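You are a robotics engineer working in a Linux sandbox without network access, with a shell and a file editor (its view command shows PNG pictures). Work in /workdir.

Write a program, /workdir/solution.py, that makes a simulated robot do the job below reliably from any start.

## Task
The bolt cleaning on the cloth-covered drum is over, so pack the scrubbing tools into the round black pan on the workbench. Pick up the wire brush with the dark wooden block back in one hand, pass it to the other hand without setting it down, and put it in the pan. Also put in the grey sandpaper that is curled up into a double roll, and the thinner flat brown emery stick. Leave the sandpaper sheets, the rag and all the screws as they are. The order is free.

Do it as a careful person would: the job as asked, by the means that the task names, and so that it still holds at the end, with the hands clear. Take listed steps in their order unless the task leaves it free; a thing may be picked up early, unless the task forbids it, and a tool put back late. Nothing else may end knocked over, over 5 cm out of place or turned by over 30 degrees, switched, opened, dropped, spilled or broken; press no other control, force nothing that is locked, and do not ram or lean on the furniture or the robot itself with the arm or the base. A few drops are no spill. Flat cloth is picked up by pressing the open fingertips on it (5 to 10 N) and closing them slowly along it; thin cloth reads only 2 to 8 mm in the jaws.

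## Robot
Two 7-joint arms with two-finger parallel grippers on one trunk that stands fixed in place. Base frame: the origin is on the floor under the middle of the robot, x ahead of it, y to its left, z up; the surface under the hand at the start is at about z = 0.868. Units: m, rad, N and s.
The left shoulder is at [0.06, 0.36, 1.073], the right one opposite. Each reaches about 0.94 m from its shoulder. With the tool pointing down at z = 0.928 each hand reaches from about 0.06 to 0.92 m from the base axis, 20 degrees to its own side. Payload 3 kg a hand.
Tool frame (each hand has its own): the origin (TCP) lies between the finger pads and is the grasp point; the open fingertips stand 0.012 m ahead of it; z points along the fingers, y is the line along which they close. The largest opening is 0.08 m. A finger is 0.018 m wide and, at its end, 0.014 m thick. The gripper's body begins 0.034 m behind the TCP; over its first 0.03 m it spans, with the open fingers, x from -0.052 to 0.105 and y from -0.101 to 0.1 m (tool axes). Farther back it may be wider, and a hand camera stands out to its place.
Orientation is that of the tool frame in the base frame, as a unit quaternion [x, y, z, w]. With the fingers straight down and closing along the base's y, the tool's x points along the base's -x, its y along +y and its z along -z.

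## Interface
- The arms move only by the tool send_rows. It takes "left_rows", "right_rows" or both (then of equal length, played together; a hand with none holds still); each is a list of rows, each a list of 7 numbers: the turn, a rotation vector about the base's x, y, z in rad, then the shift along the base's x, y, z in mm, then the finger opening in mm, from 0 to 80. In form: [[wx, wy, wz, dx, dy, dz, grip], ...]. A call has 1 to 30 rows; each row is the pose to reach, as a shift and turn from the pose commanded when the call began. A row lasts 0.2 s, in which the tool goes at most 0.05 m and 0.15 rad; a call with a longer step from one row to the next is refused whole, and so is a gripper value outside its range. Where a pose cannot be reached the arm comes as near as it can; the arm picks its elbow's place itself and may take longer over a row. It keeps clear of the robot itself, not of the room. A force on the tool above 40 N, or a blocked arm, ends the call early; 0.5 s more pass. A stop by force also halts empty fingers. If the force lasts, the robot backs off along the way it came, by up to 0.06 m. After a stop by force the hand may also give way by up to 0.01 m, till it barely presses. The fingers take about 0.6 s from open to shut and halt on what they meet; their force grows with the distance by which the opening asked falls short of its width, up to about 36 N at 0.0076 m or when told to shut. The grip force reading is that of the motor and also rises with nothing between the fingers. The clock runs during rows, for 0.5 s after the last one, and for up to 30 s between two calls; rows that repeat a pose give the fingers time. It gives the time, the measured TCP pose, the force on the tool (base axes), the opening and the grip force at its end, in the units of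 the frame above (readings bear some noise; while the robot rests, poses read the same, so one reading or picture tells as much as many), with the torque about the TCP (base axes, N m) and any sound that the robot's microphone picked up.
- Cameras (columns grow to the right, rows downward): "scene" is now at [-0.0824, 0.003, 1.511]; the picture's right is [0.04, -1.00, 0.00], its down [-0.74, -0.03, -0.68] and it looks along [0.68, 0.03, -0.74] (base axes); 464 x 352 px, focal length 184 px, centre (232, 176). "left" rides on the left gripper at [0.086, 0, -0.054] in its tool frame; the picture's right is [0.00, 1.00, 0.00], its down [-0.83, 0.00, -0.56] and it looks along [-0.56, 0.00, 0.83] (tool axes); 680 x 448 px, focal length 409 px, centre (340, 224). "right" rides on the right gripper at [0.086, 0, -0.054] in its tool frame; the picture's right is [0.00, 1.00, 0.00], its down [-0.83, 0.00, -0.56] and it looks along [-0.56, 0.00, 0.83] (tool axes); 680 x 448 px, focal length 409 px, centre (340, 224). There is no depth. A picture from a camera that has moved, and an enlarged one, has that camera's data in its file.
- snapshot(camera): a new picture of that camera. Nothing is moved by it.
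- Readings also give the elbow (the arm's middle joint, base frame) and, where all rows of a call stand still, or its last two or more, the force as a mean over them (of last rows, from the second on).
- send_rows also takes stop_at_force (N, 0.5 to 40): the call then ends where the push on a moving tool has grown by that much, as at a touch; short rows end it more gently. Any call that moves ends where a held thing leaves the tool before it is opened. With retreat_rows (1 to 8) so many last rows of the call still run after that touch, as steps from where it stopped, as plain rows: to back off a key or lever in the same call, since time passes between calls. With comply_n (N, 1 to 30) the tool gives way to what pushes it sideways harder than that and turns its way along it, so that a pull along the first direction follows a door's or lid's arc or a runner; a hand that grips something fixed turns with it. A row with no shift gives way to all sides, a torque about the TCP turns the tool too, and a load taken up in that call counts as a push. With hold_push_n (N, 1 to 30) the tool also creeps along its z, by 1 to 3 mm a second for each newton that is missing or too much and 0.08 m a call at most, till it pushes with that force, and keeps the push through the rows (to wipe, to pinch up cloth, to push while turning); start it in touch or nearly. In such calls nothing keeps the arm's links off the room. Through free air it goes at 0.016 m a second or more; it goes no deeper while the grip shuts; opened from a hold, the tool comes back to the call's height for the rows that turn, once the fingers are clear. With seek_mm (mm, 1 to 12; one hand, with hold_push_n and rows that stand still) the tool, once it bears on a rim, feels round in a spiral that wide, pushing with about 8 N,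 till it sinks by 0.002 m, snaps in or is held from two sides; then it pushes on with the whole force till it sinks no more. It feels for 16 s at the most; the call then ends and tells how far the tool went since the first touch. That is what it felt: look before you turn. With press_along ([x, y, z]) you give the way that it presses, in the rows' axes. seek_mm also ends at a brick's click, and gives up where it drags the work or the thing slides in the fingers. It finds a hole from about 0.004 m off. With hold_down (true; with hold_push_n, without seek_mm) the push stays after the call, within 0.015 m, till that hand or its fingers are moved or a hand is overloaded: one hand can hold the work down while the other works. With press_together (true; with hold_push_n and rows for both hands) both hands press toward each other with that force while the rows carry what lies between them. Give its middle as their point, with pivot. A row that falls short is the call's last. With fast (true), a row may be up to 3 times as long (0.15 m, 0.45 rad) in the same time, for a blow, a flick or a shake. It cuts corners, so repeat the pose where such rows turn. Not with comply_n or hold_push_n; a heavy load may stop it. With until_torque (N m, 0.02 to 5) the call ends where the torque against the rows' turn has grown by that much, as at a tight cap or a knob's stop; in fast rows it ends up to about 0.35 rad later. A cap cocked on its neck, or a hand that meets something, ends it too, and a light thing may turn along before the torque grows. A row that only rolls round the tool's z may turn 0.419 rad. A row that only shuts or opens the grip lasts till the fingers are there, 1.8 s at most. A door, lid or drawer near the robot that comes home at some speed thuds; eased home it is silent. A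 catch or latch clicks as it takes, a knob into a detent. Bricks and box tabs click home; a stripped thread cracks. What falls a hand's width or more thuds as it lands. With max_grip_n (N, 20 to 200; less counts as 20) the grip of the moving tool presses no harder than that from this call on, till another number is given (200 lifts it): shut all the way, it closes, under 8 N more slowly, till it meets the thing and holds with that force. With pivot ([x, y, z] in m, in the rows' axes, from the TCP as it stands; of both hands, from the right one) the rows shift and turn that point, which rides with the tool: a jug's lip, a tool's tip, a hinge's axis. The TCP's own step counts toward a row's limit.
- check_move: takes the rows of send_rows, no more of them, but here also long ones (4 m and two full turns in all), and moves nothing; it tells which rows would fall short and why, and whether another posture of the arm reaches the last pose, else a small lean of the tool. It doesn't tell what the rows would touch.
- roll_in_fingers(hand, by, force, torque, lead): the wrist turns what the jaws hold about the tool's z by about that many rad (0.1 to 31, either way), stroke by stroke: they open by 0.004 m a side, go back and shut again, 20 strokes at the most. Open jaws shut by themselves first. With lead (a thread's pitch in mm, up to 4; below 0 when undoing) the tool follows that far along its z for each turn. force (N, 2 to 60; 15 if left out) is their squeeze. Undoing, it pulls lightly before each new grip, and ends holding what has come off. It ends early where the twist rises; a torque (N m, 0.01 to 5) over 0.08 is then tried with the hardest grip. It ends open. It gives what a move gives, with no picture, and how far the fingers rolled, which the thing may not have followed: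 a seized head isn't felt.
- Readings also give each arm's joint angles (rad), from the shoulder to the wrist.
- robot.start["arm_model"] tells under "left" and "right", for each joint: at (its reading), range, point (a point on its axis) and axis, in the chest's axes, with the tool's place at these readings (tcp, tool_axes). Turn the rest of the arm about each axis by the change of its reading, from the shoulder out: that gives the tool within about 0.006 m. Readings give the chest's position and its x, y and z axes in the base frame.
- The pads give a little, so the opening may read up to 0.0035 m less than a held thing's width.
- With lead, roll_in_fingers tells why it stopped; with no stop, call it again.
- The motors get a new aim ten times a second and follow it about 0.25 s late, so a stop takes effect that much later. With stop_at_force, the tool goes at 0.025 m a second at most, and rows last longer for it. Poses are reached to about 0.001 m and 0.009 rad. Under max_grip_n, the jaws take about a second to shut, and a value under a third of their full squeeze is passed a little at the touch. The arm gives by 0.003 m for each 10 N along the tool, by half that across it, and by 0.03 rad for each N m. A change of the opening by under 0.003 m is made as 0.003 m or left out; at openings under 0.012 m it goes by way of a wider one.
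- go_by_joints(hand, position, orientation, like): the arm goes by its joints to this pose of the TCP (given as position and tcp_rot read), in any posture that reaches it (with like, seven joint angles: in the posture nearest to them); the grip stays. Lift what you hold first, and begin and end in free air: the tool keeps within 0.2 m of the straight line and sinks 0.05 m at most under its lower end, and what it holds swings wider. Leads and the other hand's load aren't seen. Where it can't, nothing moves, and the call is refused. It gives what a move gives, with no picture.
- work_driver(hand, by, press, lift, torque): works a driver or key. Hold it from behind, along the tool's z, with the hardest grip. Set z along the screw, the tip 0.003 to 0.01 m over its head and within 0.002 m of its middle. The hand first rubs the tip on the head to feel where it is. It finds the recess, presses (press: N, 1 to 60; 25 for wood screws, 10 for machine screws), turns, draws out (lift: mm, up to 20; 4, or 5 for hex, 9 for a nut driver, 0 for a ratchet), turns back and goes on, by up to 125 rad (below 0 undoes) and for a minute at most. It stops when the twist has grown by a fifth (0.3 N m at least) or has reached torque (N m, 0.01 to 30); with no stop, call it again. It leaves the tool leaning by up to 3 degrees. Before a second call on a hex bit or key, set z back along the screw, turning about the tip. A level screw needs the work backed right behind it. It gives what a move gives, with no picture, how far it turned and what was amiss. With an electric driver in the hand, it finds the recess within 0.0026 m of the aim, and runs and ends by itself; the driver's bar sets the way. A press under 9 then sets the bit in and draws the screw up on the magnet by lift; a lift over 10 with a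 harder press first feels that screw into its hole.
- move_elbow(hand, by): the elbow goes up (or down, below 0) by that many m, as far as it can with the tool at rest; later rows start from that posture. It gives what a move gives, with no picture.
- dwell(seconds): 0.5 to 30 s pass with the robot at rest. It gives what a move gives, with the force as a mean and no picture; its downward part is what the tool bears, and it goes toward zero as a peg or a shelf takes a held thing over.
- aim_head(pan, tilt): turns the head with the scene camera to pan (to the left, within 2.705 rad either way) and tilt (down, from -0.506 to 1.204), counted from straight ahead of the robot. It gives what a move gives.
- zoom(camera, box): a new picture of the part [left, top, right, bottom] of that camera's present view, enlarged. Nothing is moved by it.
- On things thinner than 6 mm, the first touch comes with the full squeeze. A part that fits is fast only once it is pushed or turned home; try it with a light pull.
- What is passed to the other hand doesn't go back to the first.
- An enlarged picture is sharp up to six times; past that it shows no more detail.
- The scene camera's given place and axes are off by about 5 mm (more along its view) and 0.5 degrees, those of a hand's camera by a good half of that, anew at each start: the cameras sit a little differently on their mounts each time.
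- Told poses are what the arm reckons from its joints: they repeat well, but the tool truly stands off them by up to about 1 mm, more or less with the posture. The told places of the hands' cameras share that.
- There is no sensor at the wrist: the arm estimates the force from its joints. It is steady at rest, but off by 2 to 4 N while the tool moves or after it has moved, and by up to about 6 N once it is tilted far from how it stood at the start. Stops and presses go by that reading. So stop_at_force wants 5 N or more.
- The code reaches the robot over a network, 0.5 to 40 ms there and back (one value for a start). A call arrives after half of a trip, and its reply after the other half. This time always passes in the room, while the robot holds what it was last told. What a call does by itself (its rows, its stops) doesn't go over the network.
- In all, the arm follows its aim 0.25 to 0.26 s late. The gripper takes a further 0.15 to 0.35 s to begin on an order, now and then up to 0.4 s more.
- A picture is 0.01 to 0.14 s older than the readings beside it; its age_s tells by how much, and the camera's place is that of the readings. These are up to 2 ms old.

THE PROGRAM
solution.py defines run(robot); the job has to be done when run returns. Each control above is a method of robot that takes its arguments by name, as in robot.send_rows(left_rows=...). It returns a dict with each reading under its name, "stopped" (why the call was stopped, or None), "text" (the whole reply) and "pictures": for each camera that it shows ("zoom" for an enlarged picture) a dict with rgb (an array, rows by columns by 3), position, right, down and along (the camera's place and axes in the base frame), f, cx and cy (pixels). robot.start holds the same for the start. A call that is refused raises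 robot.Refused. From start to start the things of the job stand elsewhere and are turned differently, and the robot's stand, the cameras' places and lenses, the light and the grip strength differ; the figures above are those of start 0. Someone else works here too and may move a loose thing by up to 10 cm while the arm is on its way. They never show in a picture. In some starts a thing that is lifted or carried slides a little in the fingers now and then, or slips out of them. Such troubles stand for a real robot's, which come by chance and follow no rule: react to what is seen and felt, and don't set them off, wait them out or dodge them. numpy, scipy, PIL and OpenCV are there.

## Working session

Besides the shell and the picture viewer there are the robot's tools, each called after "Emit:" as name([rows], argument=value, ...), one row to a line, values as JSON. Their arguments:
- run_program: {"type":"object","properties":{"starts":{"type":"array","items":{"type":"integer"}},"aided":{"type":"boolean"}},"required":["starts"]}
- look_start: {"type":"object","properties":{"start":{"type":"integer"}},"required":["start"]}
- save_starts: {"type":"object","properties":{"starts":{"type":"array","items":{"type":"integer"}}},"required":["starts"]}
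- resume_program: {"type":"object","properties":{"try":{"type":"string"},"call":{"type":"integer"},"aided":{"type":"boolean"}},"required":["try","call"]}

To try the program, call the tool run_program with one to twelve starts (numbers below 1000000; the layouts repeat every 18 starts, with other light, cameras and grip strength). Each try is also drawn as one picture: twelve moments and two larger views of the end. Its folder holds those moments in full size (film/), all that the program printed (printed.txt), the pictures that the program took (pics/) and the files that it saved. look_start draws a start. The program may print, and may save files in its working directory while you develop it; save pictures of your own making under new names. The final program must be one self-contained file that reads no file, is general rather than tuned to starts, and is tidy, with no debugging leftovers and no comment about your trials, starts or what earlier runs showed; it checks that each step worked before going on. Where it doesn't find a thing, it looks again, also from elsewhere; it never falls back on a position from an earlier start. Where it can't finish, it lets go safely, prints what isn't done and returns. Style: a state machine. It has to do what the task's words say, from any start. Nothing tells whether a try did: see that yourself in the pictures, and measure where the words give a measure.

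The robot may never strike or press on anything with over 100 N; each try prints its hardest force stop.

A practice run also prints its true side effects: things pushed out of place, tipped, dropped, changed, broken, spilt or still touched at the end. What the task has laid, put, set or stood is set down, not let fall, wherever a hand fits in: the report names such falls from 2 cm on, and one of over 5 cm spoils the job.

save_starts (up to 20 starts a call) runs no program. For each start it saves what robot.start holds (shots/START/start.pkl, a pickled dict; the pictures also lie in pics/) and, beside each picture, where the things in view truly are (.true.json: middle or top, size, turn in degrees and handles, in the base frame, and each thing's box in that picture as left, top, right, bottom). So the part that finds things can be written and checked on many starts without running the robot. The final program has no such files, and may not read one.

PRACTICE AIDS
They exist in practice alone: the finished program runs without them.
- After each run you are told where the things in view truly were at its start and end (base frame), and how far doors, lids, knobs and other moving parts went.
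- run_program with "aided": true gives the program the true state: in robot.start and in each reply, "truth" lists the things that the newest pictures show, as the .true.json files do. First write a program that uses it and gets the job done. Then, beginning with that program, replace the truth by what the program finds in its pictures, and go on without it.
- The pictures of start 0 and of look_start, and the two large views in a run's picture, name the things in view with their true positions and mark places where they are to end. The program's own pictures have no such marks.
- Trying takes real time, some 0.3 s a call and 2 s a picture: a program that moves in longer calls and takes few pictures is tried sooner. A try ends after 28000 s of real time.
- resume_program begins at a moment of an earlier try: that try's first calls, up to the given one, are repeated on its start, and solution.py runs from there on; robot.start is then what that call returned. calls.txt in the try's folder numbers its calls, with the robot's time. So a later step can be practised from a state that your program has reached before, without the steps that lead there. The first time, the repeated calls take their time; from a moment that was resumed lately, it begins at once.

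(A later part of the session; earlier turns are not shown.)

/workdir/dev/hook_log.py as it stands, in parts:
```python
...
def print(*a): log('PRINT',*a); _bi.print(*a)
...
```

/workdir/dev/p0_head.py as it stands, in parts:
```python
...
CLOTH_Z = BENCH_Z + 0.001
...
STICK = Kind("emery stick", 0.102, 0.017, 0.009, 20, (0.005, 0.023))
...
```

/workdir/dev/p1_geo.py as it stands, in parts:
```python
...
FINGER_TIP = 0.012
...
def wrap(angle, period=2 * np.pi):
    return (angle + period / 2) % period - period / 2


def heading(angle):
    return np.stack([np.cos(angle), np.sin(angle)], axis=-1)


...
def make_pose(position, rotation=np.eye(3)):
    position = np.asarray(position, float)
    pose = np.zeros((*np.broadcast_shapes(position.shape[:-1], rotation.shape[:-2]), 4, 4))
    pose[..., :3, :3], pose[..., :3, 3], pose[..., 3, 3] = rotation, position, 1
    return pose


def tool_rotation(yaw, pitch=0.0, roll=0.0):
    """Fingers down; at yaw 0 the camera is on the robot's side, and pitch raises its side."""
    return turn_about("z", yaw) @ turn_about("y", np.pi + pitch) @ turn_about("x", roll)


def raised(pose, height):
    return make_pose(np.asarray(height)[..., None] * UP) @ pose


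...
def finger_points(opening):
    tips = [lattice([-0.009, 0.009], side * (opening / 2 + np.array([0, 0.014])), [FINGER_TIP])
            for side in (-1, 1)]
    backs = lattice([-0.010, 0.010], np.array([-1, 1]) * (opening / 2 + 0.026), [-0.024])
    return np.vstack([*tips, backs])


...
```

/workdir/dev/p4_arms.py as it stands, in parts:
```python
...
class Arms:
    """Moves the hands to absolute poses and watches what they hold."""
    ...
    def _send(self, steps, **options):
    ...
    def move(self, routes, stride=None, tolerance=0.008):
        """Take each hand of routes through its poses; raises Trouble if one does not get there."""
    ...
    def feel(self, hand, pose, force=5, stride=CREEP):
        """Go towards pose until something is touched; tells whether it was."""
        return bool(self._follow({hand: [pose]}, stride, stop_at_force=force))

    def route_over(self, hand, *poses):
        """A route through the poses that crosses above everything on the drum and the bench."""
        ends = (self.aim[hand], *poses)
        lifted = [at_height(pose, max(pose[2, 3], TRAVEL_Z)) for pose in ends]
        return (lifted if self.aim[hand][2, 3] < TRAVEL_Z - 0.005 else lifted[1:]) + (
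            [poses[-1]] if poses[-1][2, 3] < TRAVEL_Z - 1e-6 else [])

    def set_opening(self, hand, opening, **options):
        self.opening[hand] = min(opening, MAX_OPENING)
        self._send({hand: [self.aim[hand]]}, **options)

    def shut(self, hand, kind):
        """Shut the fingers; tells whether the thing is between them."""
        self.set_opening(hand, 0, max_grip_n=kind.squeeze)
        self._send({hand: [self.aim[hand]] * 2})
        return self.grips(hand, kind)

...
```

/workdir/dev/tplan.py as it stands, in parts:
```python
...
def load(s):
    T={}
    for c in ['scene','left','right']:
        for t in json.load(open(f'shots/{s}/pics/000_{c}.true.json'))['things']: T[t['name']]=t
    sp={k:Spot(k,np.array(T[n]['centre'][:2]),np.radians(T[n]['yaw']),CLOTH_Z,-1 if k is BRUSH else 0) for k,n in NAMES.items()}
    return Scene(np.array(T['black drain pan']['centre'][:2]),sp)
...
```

Emit:
run_program(starts=[0,10], aided=true)

```text
start 0: the program ran to its end; ended at 84 s after 74 calls; force stops 1, the hardest at 40 N; side effects: none; picture: runs/006_start0/film.png
truly, at the start (base frame, m): wire brush middle [0.696, -0.099, 0.893], turned 2.0 degrees; black drain pan middle [0.775, 0.176, 0.901], turned -111.0 degrees; curled sandpaper roll middle [0.538, 0.002, 0.877], turned 177.0 degrees; rolled emery stick middle [0.685, 0.011, 0.874], turned 176.0 degrees; grey polishing rag middle [0.581, -0.15, 0.881], its own corners [[0.593, -0.208, 0.871], [0.637, -0.134, 0.875], [0.532, -0.129, 0.873], [0.549, -0.187, 0.878]], 99% lying open; worn grey sandpaper middle [0.632, -0.203, 0.869], its own corners [[0.705, -0.208, 0.869], [0.682, -0.146, 0.869], [0.567, -0.202, 0.869], [0.576, -0.256, 0.869]], 100% lying open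; square screw tub middle [0.576, -0.332, 0.898], turned 92.0 degrees; printed cover cloth middle [0.535, -0.18, 0.87], its own corners [[0.752, -0.395, 0.868], [0.771, 0.009, 0.869], [0.3, 0.014, 0.825], [0.335, -0.407, 0.834]], 95% lying open; cast alloy bracket middle [0.579, -0.105, 0.878], turned 145.0 degrees; orange fine sandpaper middle [0.521, -0.163, 0.872], its own corners [[0.564, -0.196, 0.869], [0.554, -0.113, 0.869], [0.491, -0.112, 0.888], [0.513, -0.245, 0.872]], 100% lying open; long bolt middle [0.675, -0.326, 0.874], turned 22.0 degrees; grey sandpaper strip middle [0.718, -0.277, 0.869], its own corners [[0.778, -0.283, 0.874], [0.755, -0.235, 0.869], [0.658, -0.273, 0.869], [0.68, -0.316, 0.869]], 100% lying open; yellow paper scrap middle [0.584, -0.073, 0.869], its own corners [[0.587, -0.088, 0.869], [0.6, -0.074, 0.869], [0.578, -0.059, 0.869], [0.57, -0.071, 0.869]], 100% lying open; tan sandpaper strip middle [0.728, -0.3, 0.869], its own corners [[0.766, -0.301, 0.872], [0.761, -0.271, 0.869], [0.686, -0.3, 0.869], [0.697, -0.33, 0.869]], 100% lying open; grease tin lid middle [0.667, 0.459, 0.889], turned 87.0 degrees; grease tin middle [0.667, 0.459, 0.878], turned 87.0 degrees
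truly, at the end (base frame, m): wire brush middle [0.695, -0.095, 0.893], turned 2.0 degrees; black drain pan middle [0.775, 0.176, 0.901], turned -111.0 degrees; curled sandpaper roll middle [0.538, 0.003, 0.877], turned 178.0 degrees; rolled emery stick middle [0.67, 0.009, 0.874], turned 159.0 degrees; yellow paper scrap middle [0.583, -0.071, 0.869], its own corners [[0.587, -0.086, 0.869], [0.599, -0.072, 0.869], [0.577, -0.057, 0.869], [0.57, -0.069, 0.869]], 100% lying open; cast alloy bracket middle [0.579, -0.103, 0.878], turned 145.0 degrees; grey polishing rag middle [0.58, -0.148, 0.881], its own corners [[0.592, -0.207, 0.872], [0.637, -0.132, 0.873], [0.531, -0.128, 0.873], [0.548, -0.186, 0.878]], 100% lying open; worn grey sandpaper middle [0.632, -0.201, 0.869], its own corners [[0.704, -0.205, 0.869], [0.681, -0.143, 0.869], [0.566, -0.201, 0.869], [0.576, -0.255, 0.869]], 100% lying open; orange fine sandpaper middle [0.521, -0.162, 0.872], its own corners [[0.565, -0.195, 0.869], [0.553, -0.112, 0.869], [0.49, -0.112, 0.888], [0.514, -0.244, 0.872]], 100% lying open; printed cover cloth middle [0.534, -0.179, 0.87], its own corners [[0.753, -0.393, 0.868], [0.77, 0.015, 0.873], [0.301, 0.013, 0.825], [0.335, -0.407, 0.834]], 95% lying open; hex bolt middle [0.491, -0.223, 0.872], turned 36.0 degrees; flange bolt middle [0.46, -0.331, 0.873], turned 36.0 degrees; pan head screw middle [0.391, -0.328, 0.872], turned -72.0 degrees; fairing screw middle [0.438, -0.325, 0.876], turned 87.0 degrees; grey sandpaper strip middle [0.717, -0.275, 0.869], its own corners [[0.777, -0.28, 0.873], [0.754, -0.232, 0.869], [0.657, -0.272, 0.869], [0.68, -0.314, 0.869]], 100% lying open; pan head screw middle [0.418, -0.318, 0.872], turned -158.0 degrees

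start 10: the program crashed; ended at 13 s after 8 calls; force stops 2, the hardest at 40 N; side effects: emery stick is still touched; picture: runs/006_start10/film.png
truly, at the start (base frame, m): wire brush middle [0.695, -0.203, 0.893], turned 5.0 degrees; black drain pan middle [0.711, 0.139, 0.901], turned 10.0 degrees; curled sandpaper roll middle [0.367, -0.224, 0.877], turned 20.0 degrees; rolled emery stick middle [0.679, -0.093, 0.874], turned 178.0 degrees; pan head screw middle [0.404, -0.364, 0.88], turned 31.0 degrees; red trim screw middle [0.39, -0.327, 0.873], turned 109.0 degrees; hex bolt middle [0.496, -0.336, 0.872], turned 38.0 degrees; orange fine sandpaper middle [0.523, -0.275, 0.872], its own corners [[0.568, -0.306, 0.869], [0.553, -0.223, 0.869], [0.49, -0.225, 0.888], [0.519, -0.357, 0.872]], 100% lying open; long bolt middle [0.41, -0.351, 0.873], turned 39.0 degrees; hex bolt middle [0.473, -0.349, 0.873], turned -175.0 degrees; flange bolt middle [0.387, -0.343, 0.876], turned 61.0 degrees; pan head screw middle [0.386, -0.354, 0.878], turned -131.0 degrees; long bolt middle [0.486, -0.343, 0.872], turned -150.0 degrees; pan head screw middle [0.404, -0.353, 0.872], turned 50.0 degrees; flange bolt middle [0.453, -0.366, 0.873], turned -96.0 degrees; pan head screw middle [0.484, -0.371, 0.875], turned 98.0 degrees
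truly, at the end (base frame, m): wire brush middle [0.695, -0.203, 0.893], turned 5.0 degrees; black drain pan middle [0.711, 0.139, 0.901], turned 10.0 degrees; curled sandpaper roll middle [0.367, -0.224, 0.877], turned 20.0 degrees; rolled emery stick middle [0.678, -0.098, 0.873], turned 178.0 degrees; yellow paper scrap middle [0.581, -0.182, 0.869], its own corners [[0.586, -0.197, 0.869], [0.597, -0.182, 0.869], [0.575, -0.168, 0.869], [0.567, -0.181, 0.869]], 100% lying open; cast alloy bracket middle [0.578, -0.214, 0.878], turned 147.0 degrees; flange bolt middle [0.537, -0.212, 0.874], turned 165.0 degrees; grey polishing rag middle [0.582, -0.258, 0.881], its own corners [[0.597, -0.316, 0.871], [0.638, -0.241, 0.875], [0.532, -0.24, 0.873], [0.552, -0.297, 0.878]], 99% lying open; threaded rod middle [0.564, -0.274, 0.871], turned 22.0 degrees; worn grey sandpaper middle [0.636, -0.309, 0.869], its own corners [[0.708, -0.311, 0.869], [0.683, -0.25, 0.869], [0.57, -0.311, 0.869], [0.582, -0.365, 0.869]], 100% lying open; orange fine sandpaper middle [0.523, -0.275, 0.872], its own corners [[0.568, -0.306, 0.869], [0.553, -0.223, 0.869], [0.49, -0.225, 0.888], [0.519, -0.357, 0.872]], 100% lying open; printed cover cloth middle [0.538, -0.292, 0.87], its own corners [[0.764, -0.496, 0.868], [0.765, -0.092, 0.868], [0.293, -0.106, 0.826], [0.348, -0.527, 0.834]], 95% lying open; pan head screw middle [0.4, -0.445, 0.872], turned -69.0 degrees; pan head screw middle [0.412, -0.419, 0.878], turned 102.0 degrees; fairing screw middle [0.447, -0.44, 0.876], turned 89.0 degrees; pan head screw middle [0.427, -0.434, 0.872], turned -155.0 degrees
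Traceback (most recent call last):
  File "solution.py", line 622, in run
    arms.move({hand:[raised(pose,0.0005)]},stride=0.01)
    ~~~~~~~~~^^^^^^^^^^^^^^^^^^^^^^^^^^^^^^^^^^^^^^^^^^
  File "solution.py", line 562, in move
    raise Trouble(stopped)
<run_path>.Trouble: stopped in row 3 (left hand): the force on the tool passed its limit at 40 N (the readings are from after the stop); the commanded pose is now the measured one
```

```bash
cd /workdir && cat runs/006_start0/log.txt runs/006_start10/log.txt; python3 - <<'E'
import cv2,numpy as np
ims=[cv2.resize(cv2.imread(f'runs/006_start0/lift{i}.png'),None,fx=0.6,fy=0.6) for i in range(1,9)]+[cv2.resize(cv2.imread('runs/006_start10/lift1.png'),None,fx=0.6,fy=0.6)]
cv2.imwrite('tmp/m.png',np.vstack([np.hstack(ims[i:i+3]) for i in (0,3,6)]))
E
```

```text
6.5 plan z 0.8875 False (0.8879, 0.3) (0.8897, 2.9, 0.0) | lifted gap 0.0 stick [0.685, 0.01, 0.874] 178.0 4 cloth [0.535, -0.18, 0.87] 0.885 brush [0.696, -0.099, 0.893]
5.5 plan z 0.8865 False (0.8863, 0.7) (0.8863, 0.6, 0.0157) | lifted gap 0.0157 stick [0.684, 0.012, 0.904] 177.0 0 cloth [0.535, -0.181, 0.871] 0.91 brush [0.696, -0.099, 0.893]
4.5 plan z 0.8855 False (0.8856, 0.7) (0.8858, 0.6, 0.0158) | lifted gap 0.0158 stick [0.684, 0.012, 0.904] 176.0 1 cloth [0.535, -0.181, 0.871] 0.91 brush [0.696, -0.099, 0.893]
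3.5 plan z 0.8845 False (0.8839, -1.0) (0.884, -1.2, 0.0158) | lifted gap 0.0158 stick [0.684, 0.013, 0.905] 176.0 0 cloth [0.535, -0.181, 0.871] 0.914 brush [0.696, -0.099, 0.893]
2.5 plan z 0.8835 False (0.8838, 1.4) (0.8839, 1.3, 0.0158) | lifted gap 0.0158 stick [0.682, 0.012, 0.903] 177.0 0 cloth [0.535, -0.181, 0.871] 0.91 brush [0.696, -0.099, 0.893]
1.5 plan z 0.8825 False (0.8833, 1.3) (0.883, 1.7, 0.0158) | lifted gap 0.0158 stick [0.682, 0.014, 0.903] 176.0 0 cloth [0.535, -0.181, 0.871] 0.912 brush [0.696, -0.099, 0.893]
0.5 plan z 0.8815 True (0.8833, 3.0) (0.8832, 1.8, 0.0158) | lifted gap 0.0158 stick [0.679, 0.017, 0.902] 175.0 0 cloth [0.535, -0.18, 0.871] 0.909 brush [0.696, -0.097, 0.893]
-0.5 plan z 0.8805 True (0.8832, 1.8) (0.8831, 0.2, 0.0106) | lifted gap 0.0106 stick [0.676, 0.02, 0.904] 179.0 59 cloth [0.535, -0.18, 0.87] 0.911 brush [0.696, -0.097, 0.893]
6.5 plan z 0.8875 False (0.8877, 0.8) (0.8908, 1.5, 0.0) | lifted gap 0.0 stick [0.678, -0.097, 0.874] 178.0 0 cloth [0.537, -0.291, 0.87] 0.885 brush [0.695, -0.203, 0.893]
```

View /workdir/tmp/m.png

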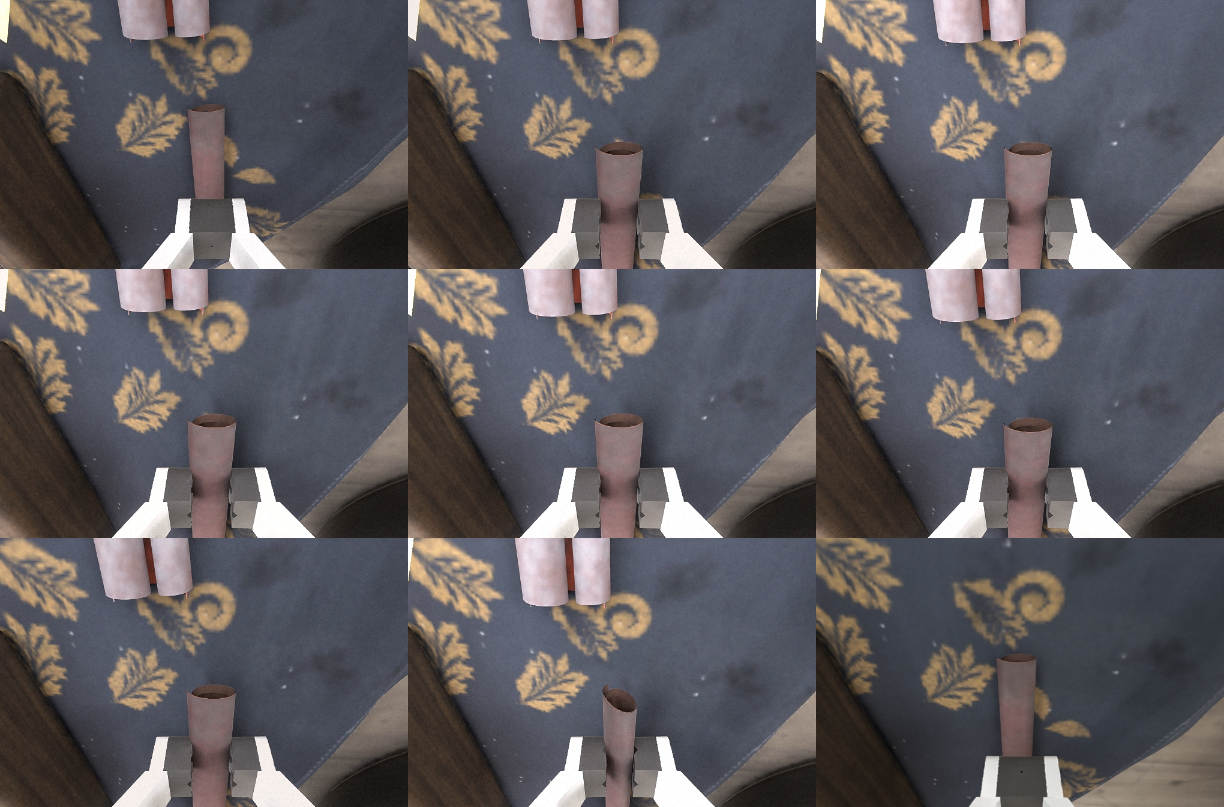

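```bash
cd /workdir && python3 - <<'E'
import cv2,numpy as np
ims=[cv2.resize(cv2.imread(f'runs/006_start0/lift{i}.png')[180:448,200:500],None,fx=2,fy=2,interpolation=cv2.INTER_CUBIC) for i in (2,4,6,8)]
cv2.imwrite('tmp/m.png',np.vstack([np.hstack(ims[i:i+2]) for i in (0,2)]))
E
python3 - <<'E'
import pickle,glob
for d in sorted(glob.glob('/workdir/runs/00[45]*')):
    out=[]
    for f in sorted(glob.glob(d+'/v*.pkl')):
        p=pickle.load(open(f,'rb'))
        c=[t for t in p['all'] if t['name']=='printed cover cloth']
        if c: out.append(c[0]['top_z'])
    print(d[-12:],out)
E
```

```text
/004_start12 [0.885, 0.885, 0.885, 0.885, 0.885, 0.886, 0.886, 0.886, 0.886, 0.886, 0.886]
s/004_start3 [0.885, 0.885, 0.885, 0.885, 0.89, 0.89, 0.887]
s/005_start0 [0.885, 0.885, 0.885, 0.885, 0.885, 0.885, 1.003, 1.0, 0.998, 0.947, 0.947, 0.947, 0.947, 0.947, 0.947, 0.945]
s/005_start1 [0.885, 0.885, 0.885, 0.885, 0.885, 0.885, 0.885, 0.885, 0.885]
/005_start10 [0.885, 0.901, 0.901, 0.896, 0.896, 0.896, 0.896]
/005_start11 [0.885, 0.885, 0.885, 0.885, 0.885, 0.885, 0.89, 0.89, 0.89, 0.89, 0.89, 0.89]
/005_start13 [0.885, 0.885, 0.885, 0.885, 0.885, 0.885, 0.885, 0.885, 0.887, 0.887, 0.887, 0.887, 0.886, 0.886, 0.886, 0.886]
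s/005_start2 [0.885, 0.885, 0.885, 0.885, 0.885, 0.885, 0.89, 0.89, 0.888, 0.888, 0.888, 0.888]
s/005_start4 [0.885, 0.888, 0.888, 0.888, 0.888, 0.888, 0.888]
s/005_start5 [0.885, 0.885, 0.885, 0.885, 0.885, 0.889, 0.889, 0.888, 0.888, 0.888, 0.888]
s/005_start6 [0.885, 0.885, 0.885, 0.885, 0.885, 0.885, 0.885, 0.885, 0.885, 0.885, 0.885, 0.885, 0.885, 0.885, 0.885, 0.885]
s/005_start7 [0.885, 0.885, 0.885, 0.885, 0.885, 0.885, 0.885, 0.885, 0.898, 0.898, 0.898, 0.899, 0.899, 0.899, 0.899]
s/005_start8 [0.885, 0.885, 0.885, 0.885, 0.885, 0.885, 0.89, 0.89, 0.89]
s/005_start9 [0.885, 0.885, 0.885, 0.885, 0.885, 0.885, 0.885, 0.885, 0.895, 0.895, 0.895, 0.895, 0.895, 0.895, 0.895, 0.895]
```

View /workdir/tmp/m.png

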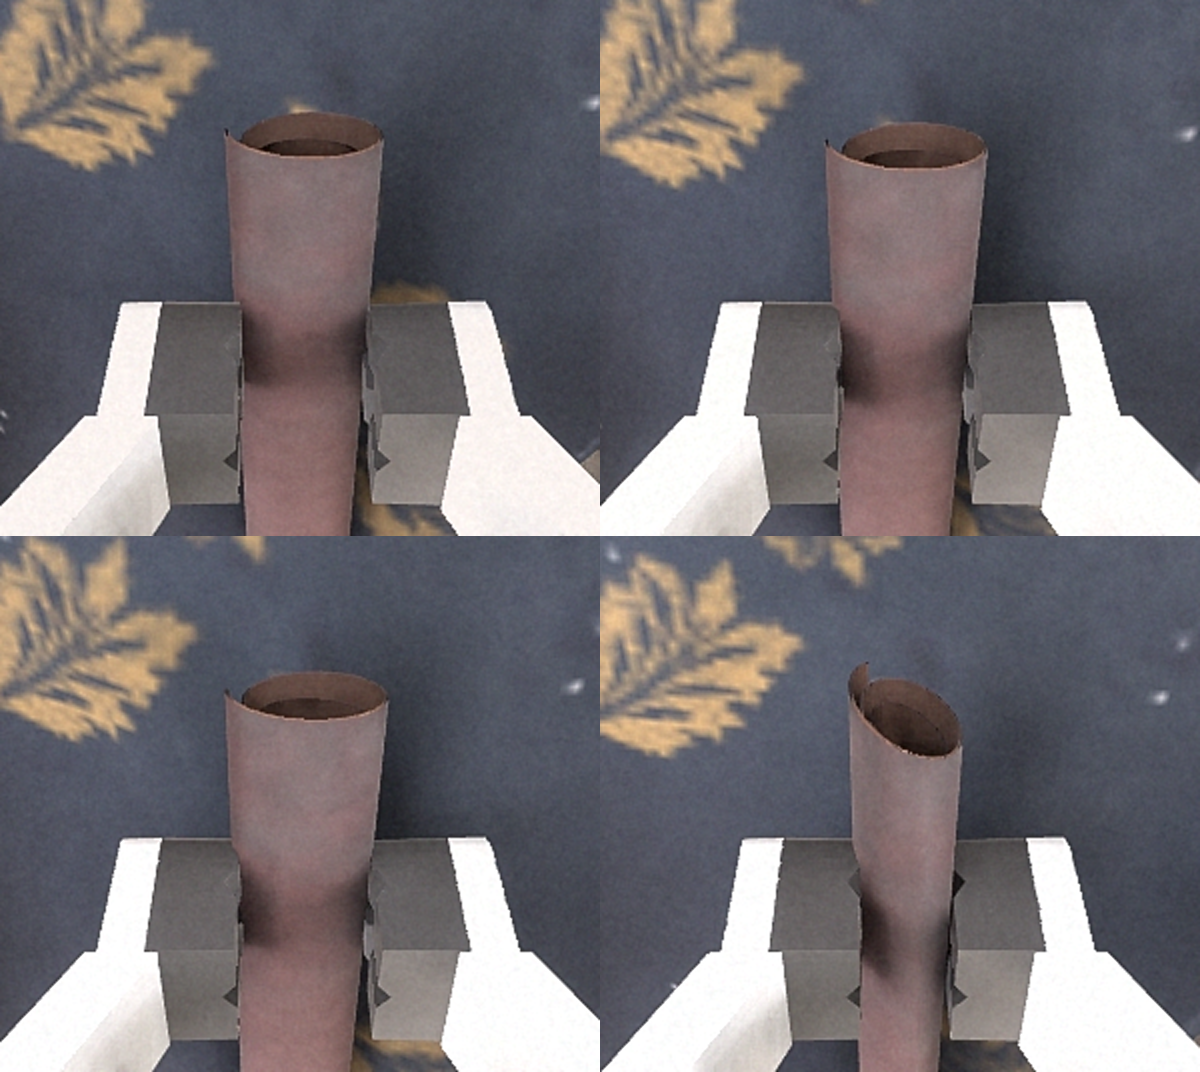

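```bash
cd /workdir && cat > dev/exp_stick.py <<'E'

import pickle
def run(robot):
    arms=Arms(robot); L=open('log.txt','w')
    def log(*a): print(*a,file=L,flush=True)
    def truth(rep): return {t['name']:t for t in rep.get('truth',[])}
    T=truth(robot.start); hand='left'
    arms.move({'right':[make_pose([0.42,-0.5,1.138],tool_rotation(0.0))]},tolerance=0.05)
    n=0
    for clear,along in [(4.5,-0.02),(4.5,-0.035),(4.5,-0.005),(4.5,0.01),(4.5,0.025),(4.5,0.04),(3,-0.02),(3,0.01)]:
        st=T['rolled emery stick']; xy=np.array(st['centre'][:2]); yaw=wrap(np.radians(st['yaw']),np.pi)
        R=tool_rotation(yaw,0.0,np.radians(4))
        if R[2,1]>0: R=tool_rotation(yaw,0.0,np.radians(-4))
        p=np.array([*xy,CLOTH_Z+clear/1000])-R[:,2]*FINGER_TIP
        p[:2]+=along*heading(yaw)
        pose=make_pose(p,R)
        if along>0 and np.linalg.norm(np.array(T['black drain pan']['centre'][:2])-xy)<0.2: continue
        arms.opening[hand]=0.033
        if n==0: arms.move({hand:arms.route_over(hand,raised(pose,0.03))}); T.update(truth(robot.snapshot(camera=hand)))
        else: arms.move({hand:[raised(pose,0.014)]})
        def cl(): 
            t=truth(arms.reading); return t['printed cover cloth']['top_z'],t['rolled emery stick']['centre'][2]
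        touch=arms.feel(hand,pose,force=7)
        r=arms.reading; a=(r[hand+'_position'][2],r[hand+'_ft_force'][2],cl())
        ok=arms.shut(hand,STICK); r=arms.reading; b=(r[hand+'_position'][2],r[hand+'_ft_force'][2],r[hand+'_finger_gap'],cl())
        arms.move({hand:[raised(pose,0.04)]},stride=0.01); f=arms.reading[hand+'_ft_force']
        rep=robot.snapshot(camera=hand); n+=1; T.update(truth(rep))
        cv2.imwrite(f'lift{n}.png',rep['pictures'][hand]['rgb'][...,::-1])
        s=T['rolled emery stick']; c=T['printed cover cloth']
        log(clear,along,touch,a,b,'| lifted',f,'stick',s['centre'],s['yaw'],s['tilt'],'cloth',c['centre'],c['top_z'])
        if not ok: arms.set_opening(hand,0.033)
        arms.move({hand:[raised(pose,0.0005)]},stride=0.01)
        arms.set_opening(hand,0.033)
        arms.move({hand:[raised(pose,0.014)]}); T.update(truth(arms.reading)); log('   after',cl())
    arms.move({hand:[raised(pose,0.1)]})
E
cat dev/p0_head.py dev/p1_geo.py dev/p3_plan.py dev/p4_arms.py dev/exp_stick.py > solution.py; python3 -m py_compile solution.py
```

```text
(no output)
```

Emit:
run_program(starts=[0,10], aided=true)

```text
start 0: the program ran to its end; ended at 49 s after 39 calls; force stops 0; side effects: none; picture: runs/007_start0/film.png
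truly, at the start (base frame, m): wire brush middle [0.696, -0.099, 0.893], turned 2.0 degrees; black drain pan middle [0.775, 0.176, 0.901], turned -111.0 degrees; curled sandpaper roll middle [0.538, 0.002, 0.877], turned 177.0 degrees; rolled emery stick middle [0.685, 0.011, 0.874], turned 176.0 degrees; grey polishing rag middle [0.581, -0.15, 0.881], its own corners [[0.593, -0.208, 0.871], [0.637, -0.134, 0.875], [0.532, -0.129, 0.873], [0.549, -0.187, 0.878]], 99% lying open; worn grey sandpaper middle [0.632, -0.203, 0.869], its own corners [[0.705, -0.208, 0.869], [0.682, -0.146, 0.869], [0.567, -0.202, 0.869], [0.576, -0.256, 0.869]], 100% lying open; square screw tub middle [0.576, -0.332, 0.898], turned 92.0 degrees; printed cover cloth middle [0.535, -0.18, 0.87], its own corners [[0.752, -0.395, 0.868], [0.771, 0.009, 0.869], [0.3, 0.014, 0.825], [0.335, -0.407, 0.834]], 95% lying open; cast alloy bracket middle [0.579, -0.105, 0.878], turned 145.0 degrees; orange fine sandpaper middle [0.521, -0.163, 0.872], its own corners [[0.564, -0.196, 0.869], [0.554, -0.113, 0.869], [0.491, -0.112, 0.888], [0.513, -0.245, 0.872]], 100% lying open; long bolt middle [0.675, -0.326, 0.874], turned 22.0 degrees; grey sandpaper strip middle [0.718, -0.277, 0.869], its own corners [[0.778, -0.283, 0.874], [0.755, -0.235, 0.869], [0.658, -0.273, 0.869], [0.68, -0.316, 0.869]], 100% lying open; yellow paper scrap middle [0.584, -0.073, 0.869], its own corners [[0.587, -0.088, 0.869], [0.6, -0.074, 0.869], [0.578, -0.059, 0.869], [0.57, -0.071, 0.869]], 100% lying open; tan sandpaper strip middle [0.728, -0.3, 0.869], its own corners [[0.766, -0.301, 0.872], [0.761, -0.271, 0.869], [0.686, -0.3, 0.869], [0.697, -0.33, 0.869]], 100% lying open; grease tin lid middle [0.667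, 0.459, 0.889], turned 87.0 degrees; grease tin middle [0.667, 0.459, 0.878], turned 87.0 degrees
truly, at the end (base frame, m): wire brush middle [0.696, -0.099, 0.893], turned 3.0 degrees; black drain pan middle [0.784, 0.181, 0.901], turned -109.0 degrees; curled sandpaper roll middle [0.54, -0.001, 0.877], turned 176.0 degrees; rolled emery stick middle [0.679, 0.017, 0.878], turned 176.0 degrees; yellow paper scrap middle [0.584, -0.075, 0.872], its own corners [[0.587, -0.089, 0.869], [0.599, -0.075, 0.869], [0.578, -0.061, 0.876], [0.57, -0.073, 0.875]], 100% lying open; cast alloy bracket middle [0.579, -0.105, 0.878], turned 145.0 degrees; grey polishing rag middle [0.581, -0.15, 0.881], its own corners [[0.593, -0.208, 0.871], [0.637, -0.134, 0.875], [0.532, -0.129, 0.873], [0.549, -0.187, 0.878]], 99% lying open; worn grey sandpaper middle [0.632, -0.203, 0.869], its own corners [[0.705, -0.208, 0.869], [0.682, -0.146, 0.869], [0.567, -0.202, 0.869], [0.576, -0.256, 0.869]], 100% lying open; orange fine sandpaper middle [0.521, -0.163, 0.872], its own corners [[0.564, -0.196, 0.869], [0.554, -0.113, 0.869], [0.491, -0.112, 0.887], [0.513, -0.245, 0.872]], 100% lying open; printed cover cloth middle [0.535, -0.181, 0.87], its own corners [[0.752, -0.395, 0.868], [0.767, 0.01, 0.895], [0.3, 0.019, 0.826], [0.335, -0.407, 0.834]], 94% lying open; grey sandpaper strip middle [0.718, -0.277, 0.869], its own corners [[0.778, -0.283, 0.874], [0.755, -0.235, 0.869], [0.658, -0.273, 0.869], [0.68, -0.316, 0.869]], 100% lying open; flange bolt middle [0.46, -0.331, 0.873], turned 36.0 degrees; pan head screw middle [0.391, -0.328, 0.872], turned -72.0 degrees; fairing screw middle [0.438, -0.325, 0.876], turned 87.0 degrees; pan head screw middle [0.418, -0.318, 0.872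], turned -158.0 degrees; long bolt middle [0.394, -0.318, 0.873], turned 85.0 degrees

start 10: the program crashed; ended at 58 s after 48 calls; force stops 1, the hardest at 47 N; side effects: emery stick is still touched; shirt is still touched; picture: runs/007_start10/film.png
truly, at the start (base frame, m): wire brush middle [0.695, -0.203, 0.893], turned 5.0 degrees; black drain pan middle [0.711, 0.139, 0.901], turned 10.0 degrees; curled sandpaper roll middle [0.367, -0.224, 0.877], turned 20.0 degrees; rolled emery stick middle [0.679, -0.093, 0.874], turned 178.0 degrees; pan head screw middle [0.404, -0.364, 0.88], turned 31.0 degrees; red trim screw middle [0.39, -0.327, 0.873], turned 109.0 degrees; hex bolt middle [0.496, -0.336, 0.872], turned 38.0 degrees; orange fine sandpaper middle [0.523, -0.275, 0.872], its own corners [[0.568, -0.306, 0.869], [0.553, -0.223, 0.869], [0.49, -0.225, 0.888], [0.519, -0.357, 0.872]], 100% lying open; long bolt middle [0.41, -0.351, 0.873], turned 39.0 degrees; hex bolt middle [0.473, -0.349, 0.873], turned -175.0 degrees; flange bolt middle [0.387, -0.343, 0.876], turned 61.0 degrees; pan head screw middle [0.386, -0.354, 0.878], turned -131.0 degrees; long bolt middle [0.486, -0.343, 0.872], turned -150.0 degrees; pan head screw middle [0.404, -0.353, 0.872], turned 50.0 degrees; flange bolt middle [0.453, -0.366, 0.873], turned -96.0 degrees; pan head screw middle [0.484, -0.371, 0.875], turned 98.0 degrees
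truly, at the end (base frame, m): wire brush middle [0.695, -0.202, 0.893], turned 5.0 degrees; black drain pan middle [0.711, 0.139, 0.901], turned 10.0 degrees; curled sandpaper roll middle [0.368, -0.223, 0.877], turned 19.0 degrees; rolled emery stick middle [0.672, -0.083, 0.878], turned -179.0 degrees; yellow paper scrap middle [0.581, -0.182, 0.869], its own corners [[0.585, -0.197, 0.869], [0.597, -0.183, 0.869], [0.575, -0.168, 0.869], [0.567, -0.18, 0.869]], 100% lying open; cast alloy bracket middle [0.578, -0.214, 0.878], turned 147.0 degrees; flange bolt middle [0.537, -0.212, 0.874], turned 165.0 degrees; grey polishing rag middle [0.582, -0.258, 0.881], its own corners [[0.597, -0.316, 0.871], [0.638, -0.239, 0.874], [0.532, -0.24, 0.873], [0.552, -0.297, 0.878]], 100% lying open; worn grey sandpaper middle [0.636, -0.309, 0.869], its own corners [[0.708, -0.311, 0.869], [0.683, -0.249, 0.869], [0.57, -0.311, 0.869], [0.582, -0.365, 0.869]], 100% lying open; threaded rod middle [0.564, -0.274, 0.871], turned 6.0 degrees; orange fine sandpaper middle [0.523, -0.275, 0.872], its own corners [[0.568, -0.306, 0.869], [0.553, -0.223, 0.869], [0.49, -0.225, 0.888], [0.519, -0.357, 0.872]], 100% lying open; printed cover cloth middle [0.538, -0.291, 0.87], its own corners [[0.764, -0.495, 0.868], [0.757, -0.091, 0.88], [0.295, -0.105, 0.826], [0.348, -0.527, 0.834]], 94% lying open; pan head screw middle [0.4, -0.445, 0.872], turned -69.0 degrees; pan head screw middle [0.412, -0.419, 0.878], turned 103.0 degrees; fairing screw middle [0.447, -0.44, 0.876], turned 89.0 degrees; pan head screw middle [0.427, -0.434, 0.872], turned -155.0 degrees
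Traceback (most recent call last):
  File "solution.py", line 613, in run
    else: arms.move({hand:[raised(pose,0.014)]})
          ~~~~~~~~~^^^^^^^^^^^^^^^^^^^^^^^^^^^^^
  File "solution.py", line 562, in move
    raise Trouble(stopped)
<run_path>.Trouble: stopped in row 1 (left hand): the force on the tool passed its limit at 47 N (the readings are from after the stop); the commanded pose is now the measured one
```

```bash
cd /workdir && cat runs/007_start0/log.txt; echo; cat runs/007_start10/log.txt
```

```text
4.5 -0.02 False (0.8852, 1.3, (0.885, 0.874)) (0.8852, 1.2, 0.0158, (0.885, 0.874)) | lifted [0.5, 0.4, 0.1] stick [0.685, 0.012, 0.914] 176.0 1 cloth [0.536, -0.181, 0.871] 0.92
   after (0.894, 0.875)
4.5 -0.035 False (0.8858, 1.4, (0.894, 0.875)) (0.8858, 1.3, 0.0158, (0.894, 0.875)) | lifted [0.2, -1.0, 1.0] stick [0.683, 0.013, 0.915] 175.0 5 cloth [0.536, -0.181, 0.871] 0.928
   after (0.898, 0.875)
4.5 -0.005 False (0.8851, 1.6, (0.898, 0.875)) (0.8851, 1.7, 0.0158, (0.898, 0.875)) | lifted [-0.6, -0.9, 0.2] stick [0.682, 0.015, 0.916] 176.0 6 cloth [0.536, -0.181, 0.871] 0.926
   after (0.899, 0.876)
3 -0.02 False (0.8845, 1.8, (0.899, 0.876)) (0.8844, 1.8, 0.0158, (0.899, 0.876)) | lifted [0.1, 1.8, 2.4] stick [0.681, 0.017, 0.916] 176.0 13 cloth [0.536, -0.181, 0.871] 0.927
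   after (0.898, 0.878)

4.5 -0.02 False (0.8853, 0.9, (0.885, 0.874)) (0.8853, 0.9, 0.0157, (0.885, 0.874)) | lifted [-0.7, -0.2, -0.1] stick [0.678, -0.092, 0.914] 178.0 1 cloth [0.538, -0.292, 0.871] 0.922
   after (0.895, 0.874)
4.5 -0.035 False (0.8858, 2.1, (0.896, 0.874)) (0.8857, 1.5, 0.0157, (0.894, 0.874)) | lifted [1.1, -0.7, -0.8] stick [0.676, -0.091, 0.914] 179.0 1 cloth [0.538, -0.292, 0.871] 0.922
   after (0.898, 0.875)
4.5 -0.005 False (0.885, 2.3, (0.898, 0.875)) (0.885, 2.2, 0.0157, (0.898, 0.875)) | lifted [0.1, -0.2, -0.1] stick [0.674, -0.089, 0.916] 179.0 3 cloth [0.538, -0.292, 0.871] 0.93
   after (0.897, 0.876)
4.5 0.01 False (0.8858, 0.9, (0.896, 0.876)) (0.8851, 1.1, 0.0088, (0.911, 0.883)) | lifted [0.0, -0.6, -0.4] stick [0.678, -0.09, 0.923] 177.0 87 cloth [0.538, -0.292, 0.872] 0.936
   after (0.904, 0.88)
4.5 0.025 True (0.8962, 1.9, (0.9, 0.879)) (0.896, 0.4, 0.0077, (0.902, 0.879)) | lifted [-0.4, -1.5, -1.0] stick [0.674, -0.088, 0.909] -178.0 72 cloth [0.538, -0.291, 0.871] 0.921
   after (0.899, 0.878)
```

```bash
cd /workdir && cat > dev/exp_stick.py <<'E'

def run(robot):
    arms=Arms(robot); L=open('log.txt','w')
    def log(*a): print(*a,file=L,flush=True)
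    def truth(rep): return {t['name']:t for t in rep.get('truth',[])}
    T=truth(robot.start); hand='left'
    arms.move({'right':[make_pose([0.42,-0.5,1.138],tool_rotation(0.0))]},tolerance=0.05)
    def cl():
        t=truth(arms.reading); return t['printed cover cloth']['top_z']
    first=[True]
    def trial(name,xy,clear,start,end,pitch=0,grip=None,yaw=0.0,roll=0):
        R=tool_rotation(yaw,np.radians(pitch),np.radians(roll))
        low=(finger_points(0.016)[:8]@R[2]).min() if pitch else -FINGER_TIP
        p=np.array([*xy,CLOTH_Z+clear/1000-low]); p[:2]-=R[:2,2]*FINGER_TIP
        pose=make_pose(p,R); arms.opening[hand]=start/1000
        if first[0]: arms.move({hand:arms.route_over(hand,raised(pose,0.03))}); first[0]=False
        else: arms.move({hand:[raised(pose,0.03)]})
        arms.move({hand:[raised(pose,0.004)]},stride=0.01)
        touch=arms.feel(hand,pose,force=7); z=arms.reading[hand+'_position'][2]
        arms.set_opening(hand,end/1000,**({'max_grip_n':grip} if grip else {})); arms._send({hand:[arms.aim[hand]]*2})
        gap=arms.gap(hand)
        arms.move({hand:[raised(pose,0.045)]},stride=0.012); top=cl(); s=truth(arms.reading).get('rolled emery stick')
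        log(name,'clear',clear,'open',start,'->',end,'pitch',pitch,'touch',touch,'dz %.1f'%((z-p[2])*1000),'gap',gap,'cloth top',top,'PINCH' if top>0.908 else '','stick z',s and s['centre'][2])
        arms.move({hand:[raised(pose,0.001)]},stride=0.012)
        arms.set_opening(hand,0.045); arms.move({hand:[raised(pose,0.03)]}); T.update(truth(arms.reading))
        return top>0.908
    st=lambda a: np.array(T['rolled emery stick']['centre'][:2])+a*heading(sy())
    sy=lambda: wrap(np.radians(T['rolled emery stick']['yaw']),np.pi)
    try:
        if T['black drain pan']['centre'][0]<0.72 and T['black drain pan']['centre'][1]<0.15:
            xy=(0.50,-0.11)
            trial('bare',xy,4.5,33,22); trial('bare',xy,4.5,33,16); trial('bare',xy,4.5,33,10)
            for c in (10,8,6.5,4.5,3):
                if trial('bare',xy,c,33,0,grip=20): break
        else:
            trial('stick fast',st(-0.02),4.5,21,13,yaw=sy(),roll=-4)
            trial('stick fast',st(-0.02),4.5,33,13,yaw=sy(),roll=-4)
            trial('stick pitch',st(0),2.5,33,0,pitch=35,grip=20,yaw=sy(),roll=-4)
            trial('stick',st(-0.02),4.5,21,0,grip=20,yaw=sy(),roll=-4)
    except Trouble as t: log(t)
    arms.move({hand:arms.route_over(hand,make_pose([0.3,0.6,1.138],tool_rotation(0.0)))},tolerance=0.1)
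E
python3 - <<'E'
exec(''.join(open(f'/workdir/dev/{n}.py').read() for n in ('p0_head','p1_geo')))
print(tool_rotation(0,0,np.radians(4))[2,1])
E
cat dev/p0_head.py dev/p1_geo.py dev/p3_plan.py dev/p4_arms.py dev/exp_stick.py > solution.py; python3 -m py_compile solution.py; python3 -c "
import json
for s in range(18):
    T={t['name']:t for c in ['scene','left','right'] for t in json.load(open(f'shots/{s}/pics/000_{c}.true.json'))['things']}
    print(s,[T[n]['centre'][:2]+[T[n]['yaw']] for n in ('black drain pan','rolled emery stick','wire brush','curled sandpaper roll')])
"
```

```text
-0.0697564737441253
0 [[0.775, 0.176, -111.0], [0.685, 0.011, 176.0], [0.696, -0.099, 2.0], [0.538, 0.002, 177.0]]
1 [[0.84, 0.109, 85.0], [0.713, -0.137, 180.0], [0.731, -0.246, 6.0], [0.512, -0.16, -56.0]]
2 [[0.614, 0.216, 94.0], [0.642, -0.038, -179.0], [0.663, -0.147, 7.0], [0.436, -0.048, 166.0]]
3 [[0.706, 0.23, 22.0], [0.785, -0.001, -138.0], [0.872, -0.07, 48.0], [0.68, -0.156, 26.0]]
4 [[0.761, 0.082, 40.0], [0.658, -0.1, 179.0], [0.674, -0.21, 5.0], [0.38, -0.227, 148.0]]
5 [[0.677, 0.207, 180.0], [0.698, -0.021, -175.0], [0.727, -0.128, 12.0], [0.574, -0.029, 87.0]]
6 [[0.825, 0.113, -69.0], [0.681, -0.098, -176.0], [0.708, -0.206, 11.0], [0.544, -0.119, 117.0]]
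7 [[0.781, 0.191, -166.0], [0.689, -0.006, 175.0], [0.699, -0.117, 2.0], [0.54, -0.026, -162.0]]
8 [[0.766, -0.031, -167.0], [0.665, -0.236, 176.0], [0.677, -0.347, 2.0], [0.519, -0.227, -143.0]]
9 [[0.824, 0.031, 157.0], [0.718, -0.14, 175.0], [0.728, -0.251, 2.0], [0.537, -0.127, -54.0]]
10 [[0.711, 0.139, 10.0], [0.679, -0.093, 178.0], [0.695, -0.203, 5.0], [0.367, -0.224, 20.0]]
11 [[0.788, 0.143, -51.0], [0.737, -0.072, -176.0], [0.764, -0.179, 11.0], [0.592, -0.077, 65.0]]
12 [[0.877, 0.064, 127.0], [0.732, -0.119, 178.0], [0.748, -0.229, 5.0], [0.537, -0.131, -140.0]]
13 [[0.749, 0.121, 107.0], [0.653, -0.101, 177.0], [0.667, -0.212, 4.0], [0.525, -0.112, -34.0]]
14 [[0.76, 0.1, -80.0], [0.637, -0.097, 176.0], [0.649, -0.207, 3.0], [0.445, -0.098, 102.0]]
15 [[0.807, 0.216, 109.0], [0.712, 0.023, -176.0], [0.738, -0.085, 10.0], [0.513, -0.061, 150.0]]
16 [[0.81, 0.055, -112.0], [0.743, -0.144, 178.0], [0.759, -0.254, 5.0], [0.534, -0.179, 122.0]]
17 [[0.801, 0.014, 88.0], [0.812, -0.224, 177.0], [0.826, -0.334, 4.0], [0.524, -0.374, 0.0]]
```

```bash
cd /workdir && sed -i 's/roll=-4/roll=4/g' dev/exp_stick.py && cat dev/p0_head.py dev/p1_geo.py dev/p3_plan.py dev/p4_arms.py dev/exp_stick.py > solution.py
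```

```text
(no output)
```

Emit:
run_program(starts=[10,13], aided=true)

```text
start 10: the program ran to its end; ended at 91 s after 74 calls; force stops 0; side effects: none; picture: runs/008_start10/film.png
truly, at the start (base frame, m): wire brush middle [0.695, -0.203, 0.893], turned 5.0 degrees; black drain pan middle [0.711, 0.139, 0.901], turned 10.0 degrees; curled sandpaper roll middle [0.367, -0.224, 0.877], turned 20.0 degrees; rolled emery stick middle [0.679, -0.093, 0.874], turned 178.0 degrees; pan head screw middle [0.404, -0.364, 0.88], turned 31.0 degrees; red trim screw middle [0.39, -0.327, 0.873], turned 109.0 degrees; hex bolt middle [0.496, -0.336, 0.872], turned 38.0 degrees; orange fine sandpaper middle [0.523, -0.275, 0.872], its own corners [[0.568, -0.306, 0.869], [0.553, -0.223, 0.869], [0.49, -0.225, 0.888], [0.519, -0.357, 0.872]], 100% lying open; long bolt middle [0.41, -0.351, 0.873], turned 39.0 degrees; hex bolt middle [0.473, -0.349, 0.873], turned -175.0 degrees; flange bolt middle [0.387, -0.343, 0.876], turned 61.0 degrees; pan head screw middle [0.386, -0.354, 0.878], turned -131.0 degrees; long bolt middle [0.486, -0.343, 0.872], turned -150.0 degrees; pan head screw middle [0.404, -0.353, 0.872], turned 50.0 degrees; flange bolt middle [0.453, -0.366, 0.873], turned -96.0 degrees; pan head screw middle [0.484, -0.371, 0.875], turned 98.0 degrees
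truly, at the end (base frame, m): wire brush middle [0.695, -0.203, 0.893], turned 5.0 degrees; black drain pan middle [0.711, 0.139, 0.901], turned 10.0 degrees; curled sandpaper roll middle [0.367, -0.224, 0.877], turned 20.0 degrees; rolled emery stick middle [0.679, -0.093, 0.874], turned 178.0 degrees; pan head screw middle [0.4, -0.445, 0.872], turned -69.0 degrees; pan head screw middle [0.412, -0.419, 0.878], turned 102.0 degrees; fairing screw middle [0.447, -0.44, 0.876], turned 89.0 degrees; pan head screw middle [0.427, -0.434, 0.872], turned -155.0 degrees; long bolt middle [0.403, -0.435, 0.873], turned 88.0 degrees; flange bolt middle [0.469, -0.445, 0.873], turned 38.0 degrees; pan head screw middle [0.434, -0.406, 0.88], turned 87.0 degrees; flange bolt middle [0.405, -0.422, 0.873], turned -135.0 degrees; pan head screw middle [0.448, -0.424, 0.872], turned 112.0 degrees; pan head screw middle [0.419, -0.418, 0.872], turned -102.0 degrees; flange bolt middle [0.444, -0.417, 0.874], turned -64.0 degrees; pan head screw middle [0.374, -0.426, 0.875], turned -34.0 degrees

start 13: the program crashed; ended at 27 s after 21 calls; force stops 0; side effects: none; picture: runs/008_start13/film.png
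truly, at the start (base frame, m): wire brush middle [0.667, -0.212, 0.893], turned 4.0 degrees; black drain pan middle [0.749, 0.121, 0.901], turned 107.0 degrees; curled sandpaper roll middle [0.525, -0.112, 0.877], turned -34.0 degrees; rolled emery stick middle [0.653, -0.101, 0.874], turned 177.0 degrees; grease tin lid middle [0.624, 0.346, 0.889], turned 88.0 degrees; grease tin middle [0.624, 0.346, 0.878], turned 88.0 degrees; grey polishing rag middle [0.553, -0.265, 0.881], its own corners [[0.566, -0.323, 0.871], [0.609, -0.248, 0.875], [0.503, -0.246, 0.873], [0.522, -0.303, 0.878]], 99% lying open; square screw tub middle [0.552, -0.447, 0.898], turned 93.0 degrees; worn grey sandpaper middle [0.606, -0.317, 0.869], its own corners [[0.678, -0.32, 0.869], [0.654, -0.258, 0.869], [0.54, -0.317, 0.869], [0.55, -0.371, 0.869]], 100% lying open; printed cover cloth middle [0.508, -0.297, 0.87], its own corners [[0.73, -0.506, 0.868], [0.739, -0.102, 0.869], [0.268, -0.108, 0.825], [0.313, -0.528, 0.834]], 95% lying open; orange fine sandpaper middle [0.493, -0.28, 0.872], its own corners [[0.537, -0.312, 0.869], [0.525, -0.228, 0.869], [0.462, -0.229, 0.888], [0.487, -0.362, 0.872]], 100% lying open; cast alloy bracket middle [0.55, -0.221, 0.878], turned 146.0 degrees; long bolt middle [0.651, -0.438, 0.874], turned 24.0 degrees; grey sandpaper strip middle [0.693, -0.389, 0.869], its own corners [[0.753, -0.393, 0.874], [0.729, -0.346, 0.869], [0.633, -0.387, 0.869], [0.656, -0.429, 0.869]], 100% lying open; yellow paper scrap middle [0.554, -0.188, 0.869], its own corners [[0.558, -0.203, 0.869], [0.57, -0.189, 0.869], [0.547, -0.175, 0.869], [0.54, -0.187, 0.869]], 100% lying open; tan sandpaper strip middle [0.703, -0.412, 0.869], its own corners [[0.741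, -0.411, 0.872], [0.736, -0.381, 0.869], [0.662, -0.412, 0.869], [0.674, -0.443, 0.869]], 100% lying open
truly, at the end (base frame, m): wire brush middle [0.667, -0.211, 0.893], turned 4.0 degrees; black drain pan middle [0.749, 0.121, 0.901], turned 107.0 degrees; curled sandpaper roll middle [0.526, -0.113, 0.877], turned -34.0 degrees; rolled emery stick middle [0.65, -0.095, 0.877], turned 175.0 degrees; yellow paper scrap middle [0.554, -0.189, 0.869], its own corners [[0.558, -0.203, 0.869], [0.57, -0.189, 0.869], [0.547, -0.175, 0.869], [0.54, -0.187, 0.869]], 100% lying open; cast alloy bracket middle [0.55, -0.221, 0.878], turned 146.0 degrees; flange bolt middle [0.509, -0.217, 0.874], turned 163.0 degrees; grey polishing rag middle [0.553, -0.265, 0.881], its own corners [[0.566, -0.323, 0.871], [0.609, -0.248, 0.875], [0.503, -0.246, 0.873], [0.522, -0.303, 0.878]], 99% lying open; threaded rod middle [0.534, -0.28, 0.871], turned 68.0 degrees; worn grey sandpaper middle [0.606, -0.317, 0.869], its own corners [[0.678, -0.32, 0.869], [0.654, -0.258, 0.869], [0.54, -0.317, 0.869], [0.55, -0.371, 0.869]], 100% lying open; orange fine sandpaper middle [0.493, -0.28, 0.872], its own corners [[0.537, -0.312, 0.869], [0.525, -0.228, 0.869], [0.462, -0.229, 0.887], [0.487, -0.362, 0.872]], 100% lying open; printed cover cloth middle [0.508, -0.297, 0.87], its own corners [[0.73, -0.506, 0.868], [0.73, -0.103, 0.879], [0.268, -0.105, 0.826], [0.313, -0.528, 0.834]], 94% lying open; flange bolt middle [0.436, -0.449, 0.873], turned 37.0 degrees; fairing screw middle [0.414, -0.444, 0.876], turned 88.0 degrees; pan head screw middle [0.394, -0.437, 0.872], turned -156.0 degrees; pan head screw middle [0.379, -0.421, 0.878], turned 101.0 degrees
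Traceback (most recent call last):
  File "solution.py", line 634, in run
    arms.move({hand:arms.route_over(hand,make_pose([0.3,0.6,1.138],tool_rotation(0.0)))},tolerance=0.1)
    ~~~~~~~~~^^^^^^^^^^^^^^^^^^^^^^^^^^^^^^^^^^^^^^^^^^^^^^^^^^^^^^^^^^^^^^^^^^^^^^^^^^^^^^^^^^^^^^^^^^
  File "solution.py", line 566, in move
    raise Trouble(f"the {hand} hand fell short by {distance:.3f} m and {angle:.2f} rad")
<run_path>.Trouble: the left hand fell short by 0.800 m and 0.39 rad
```

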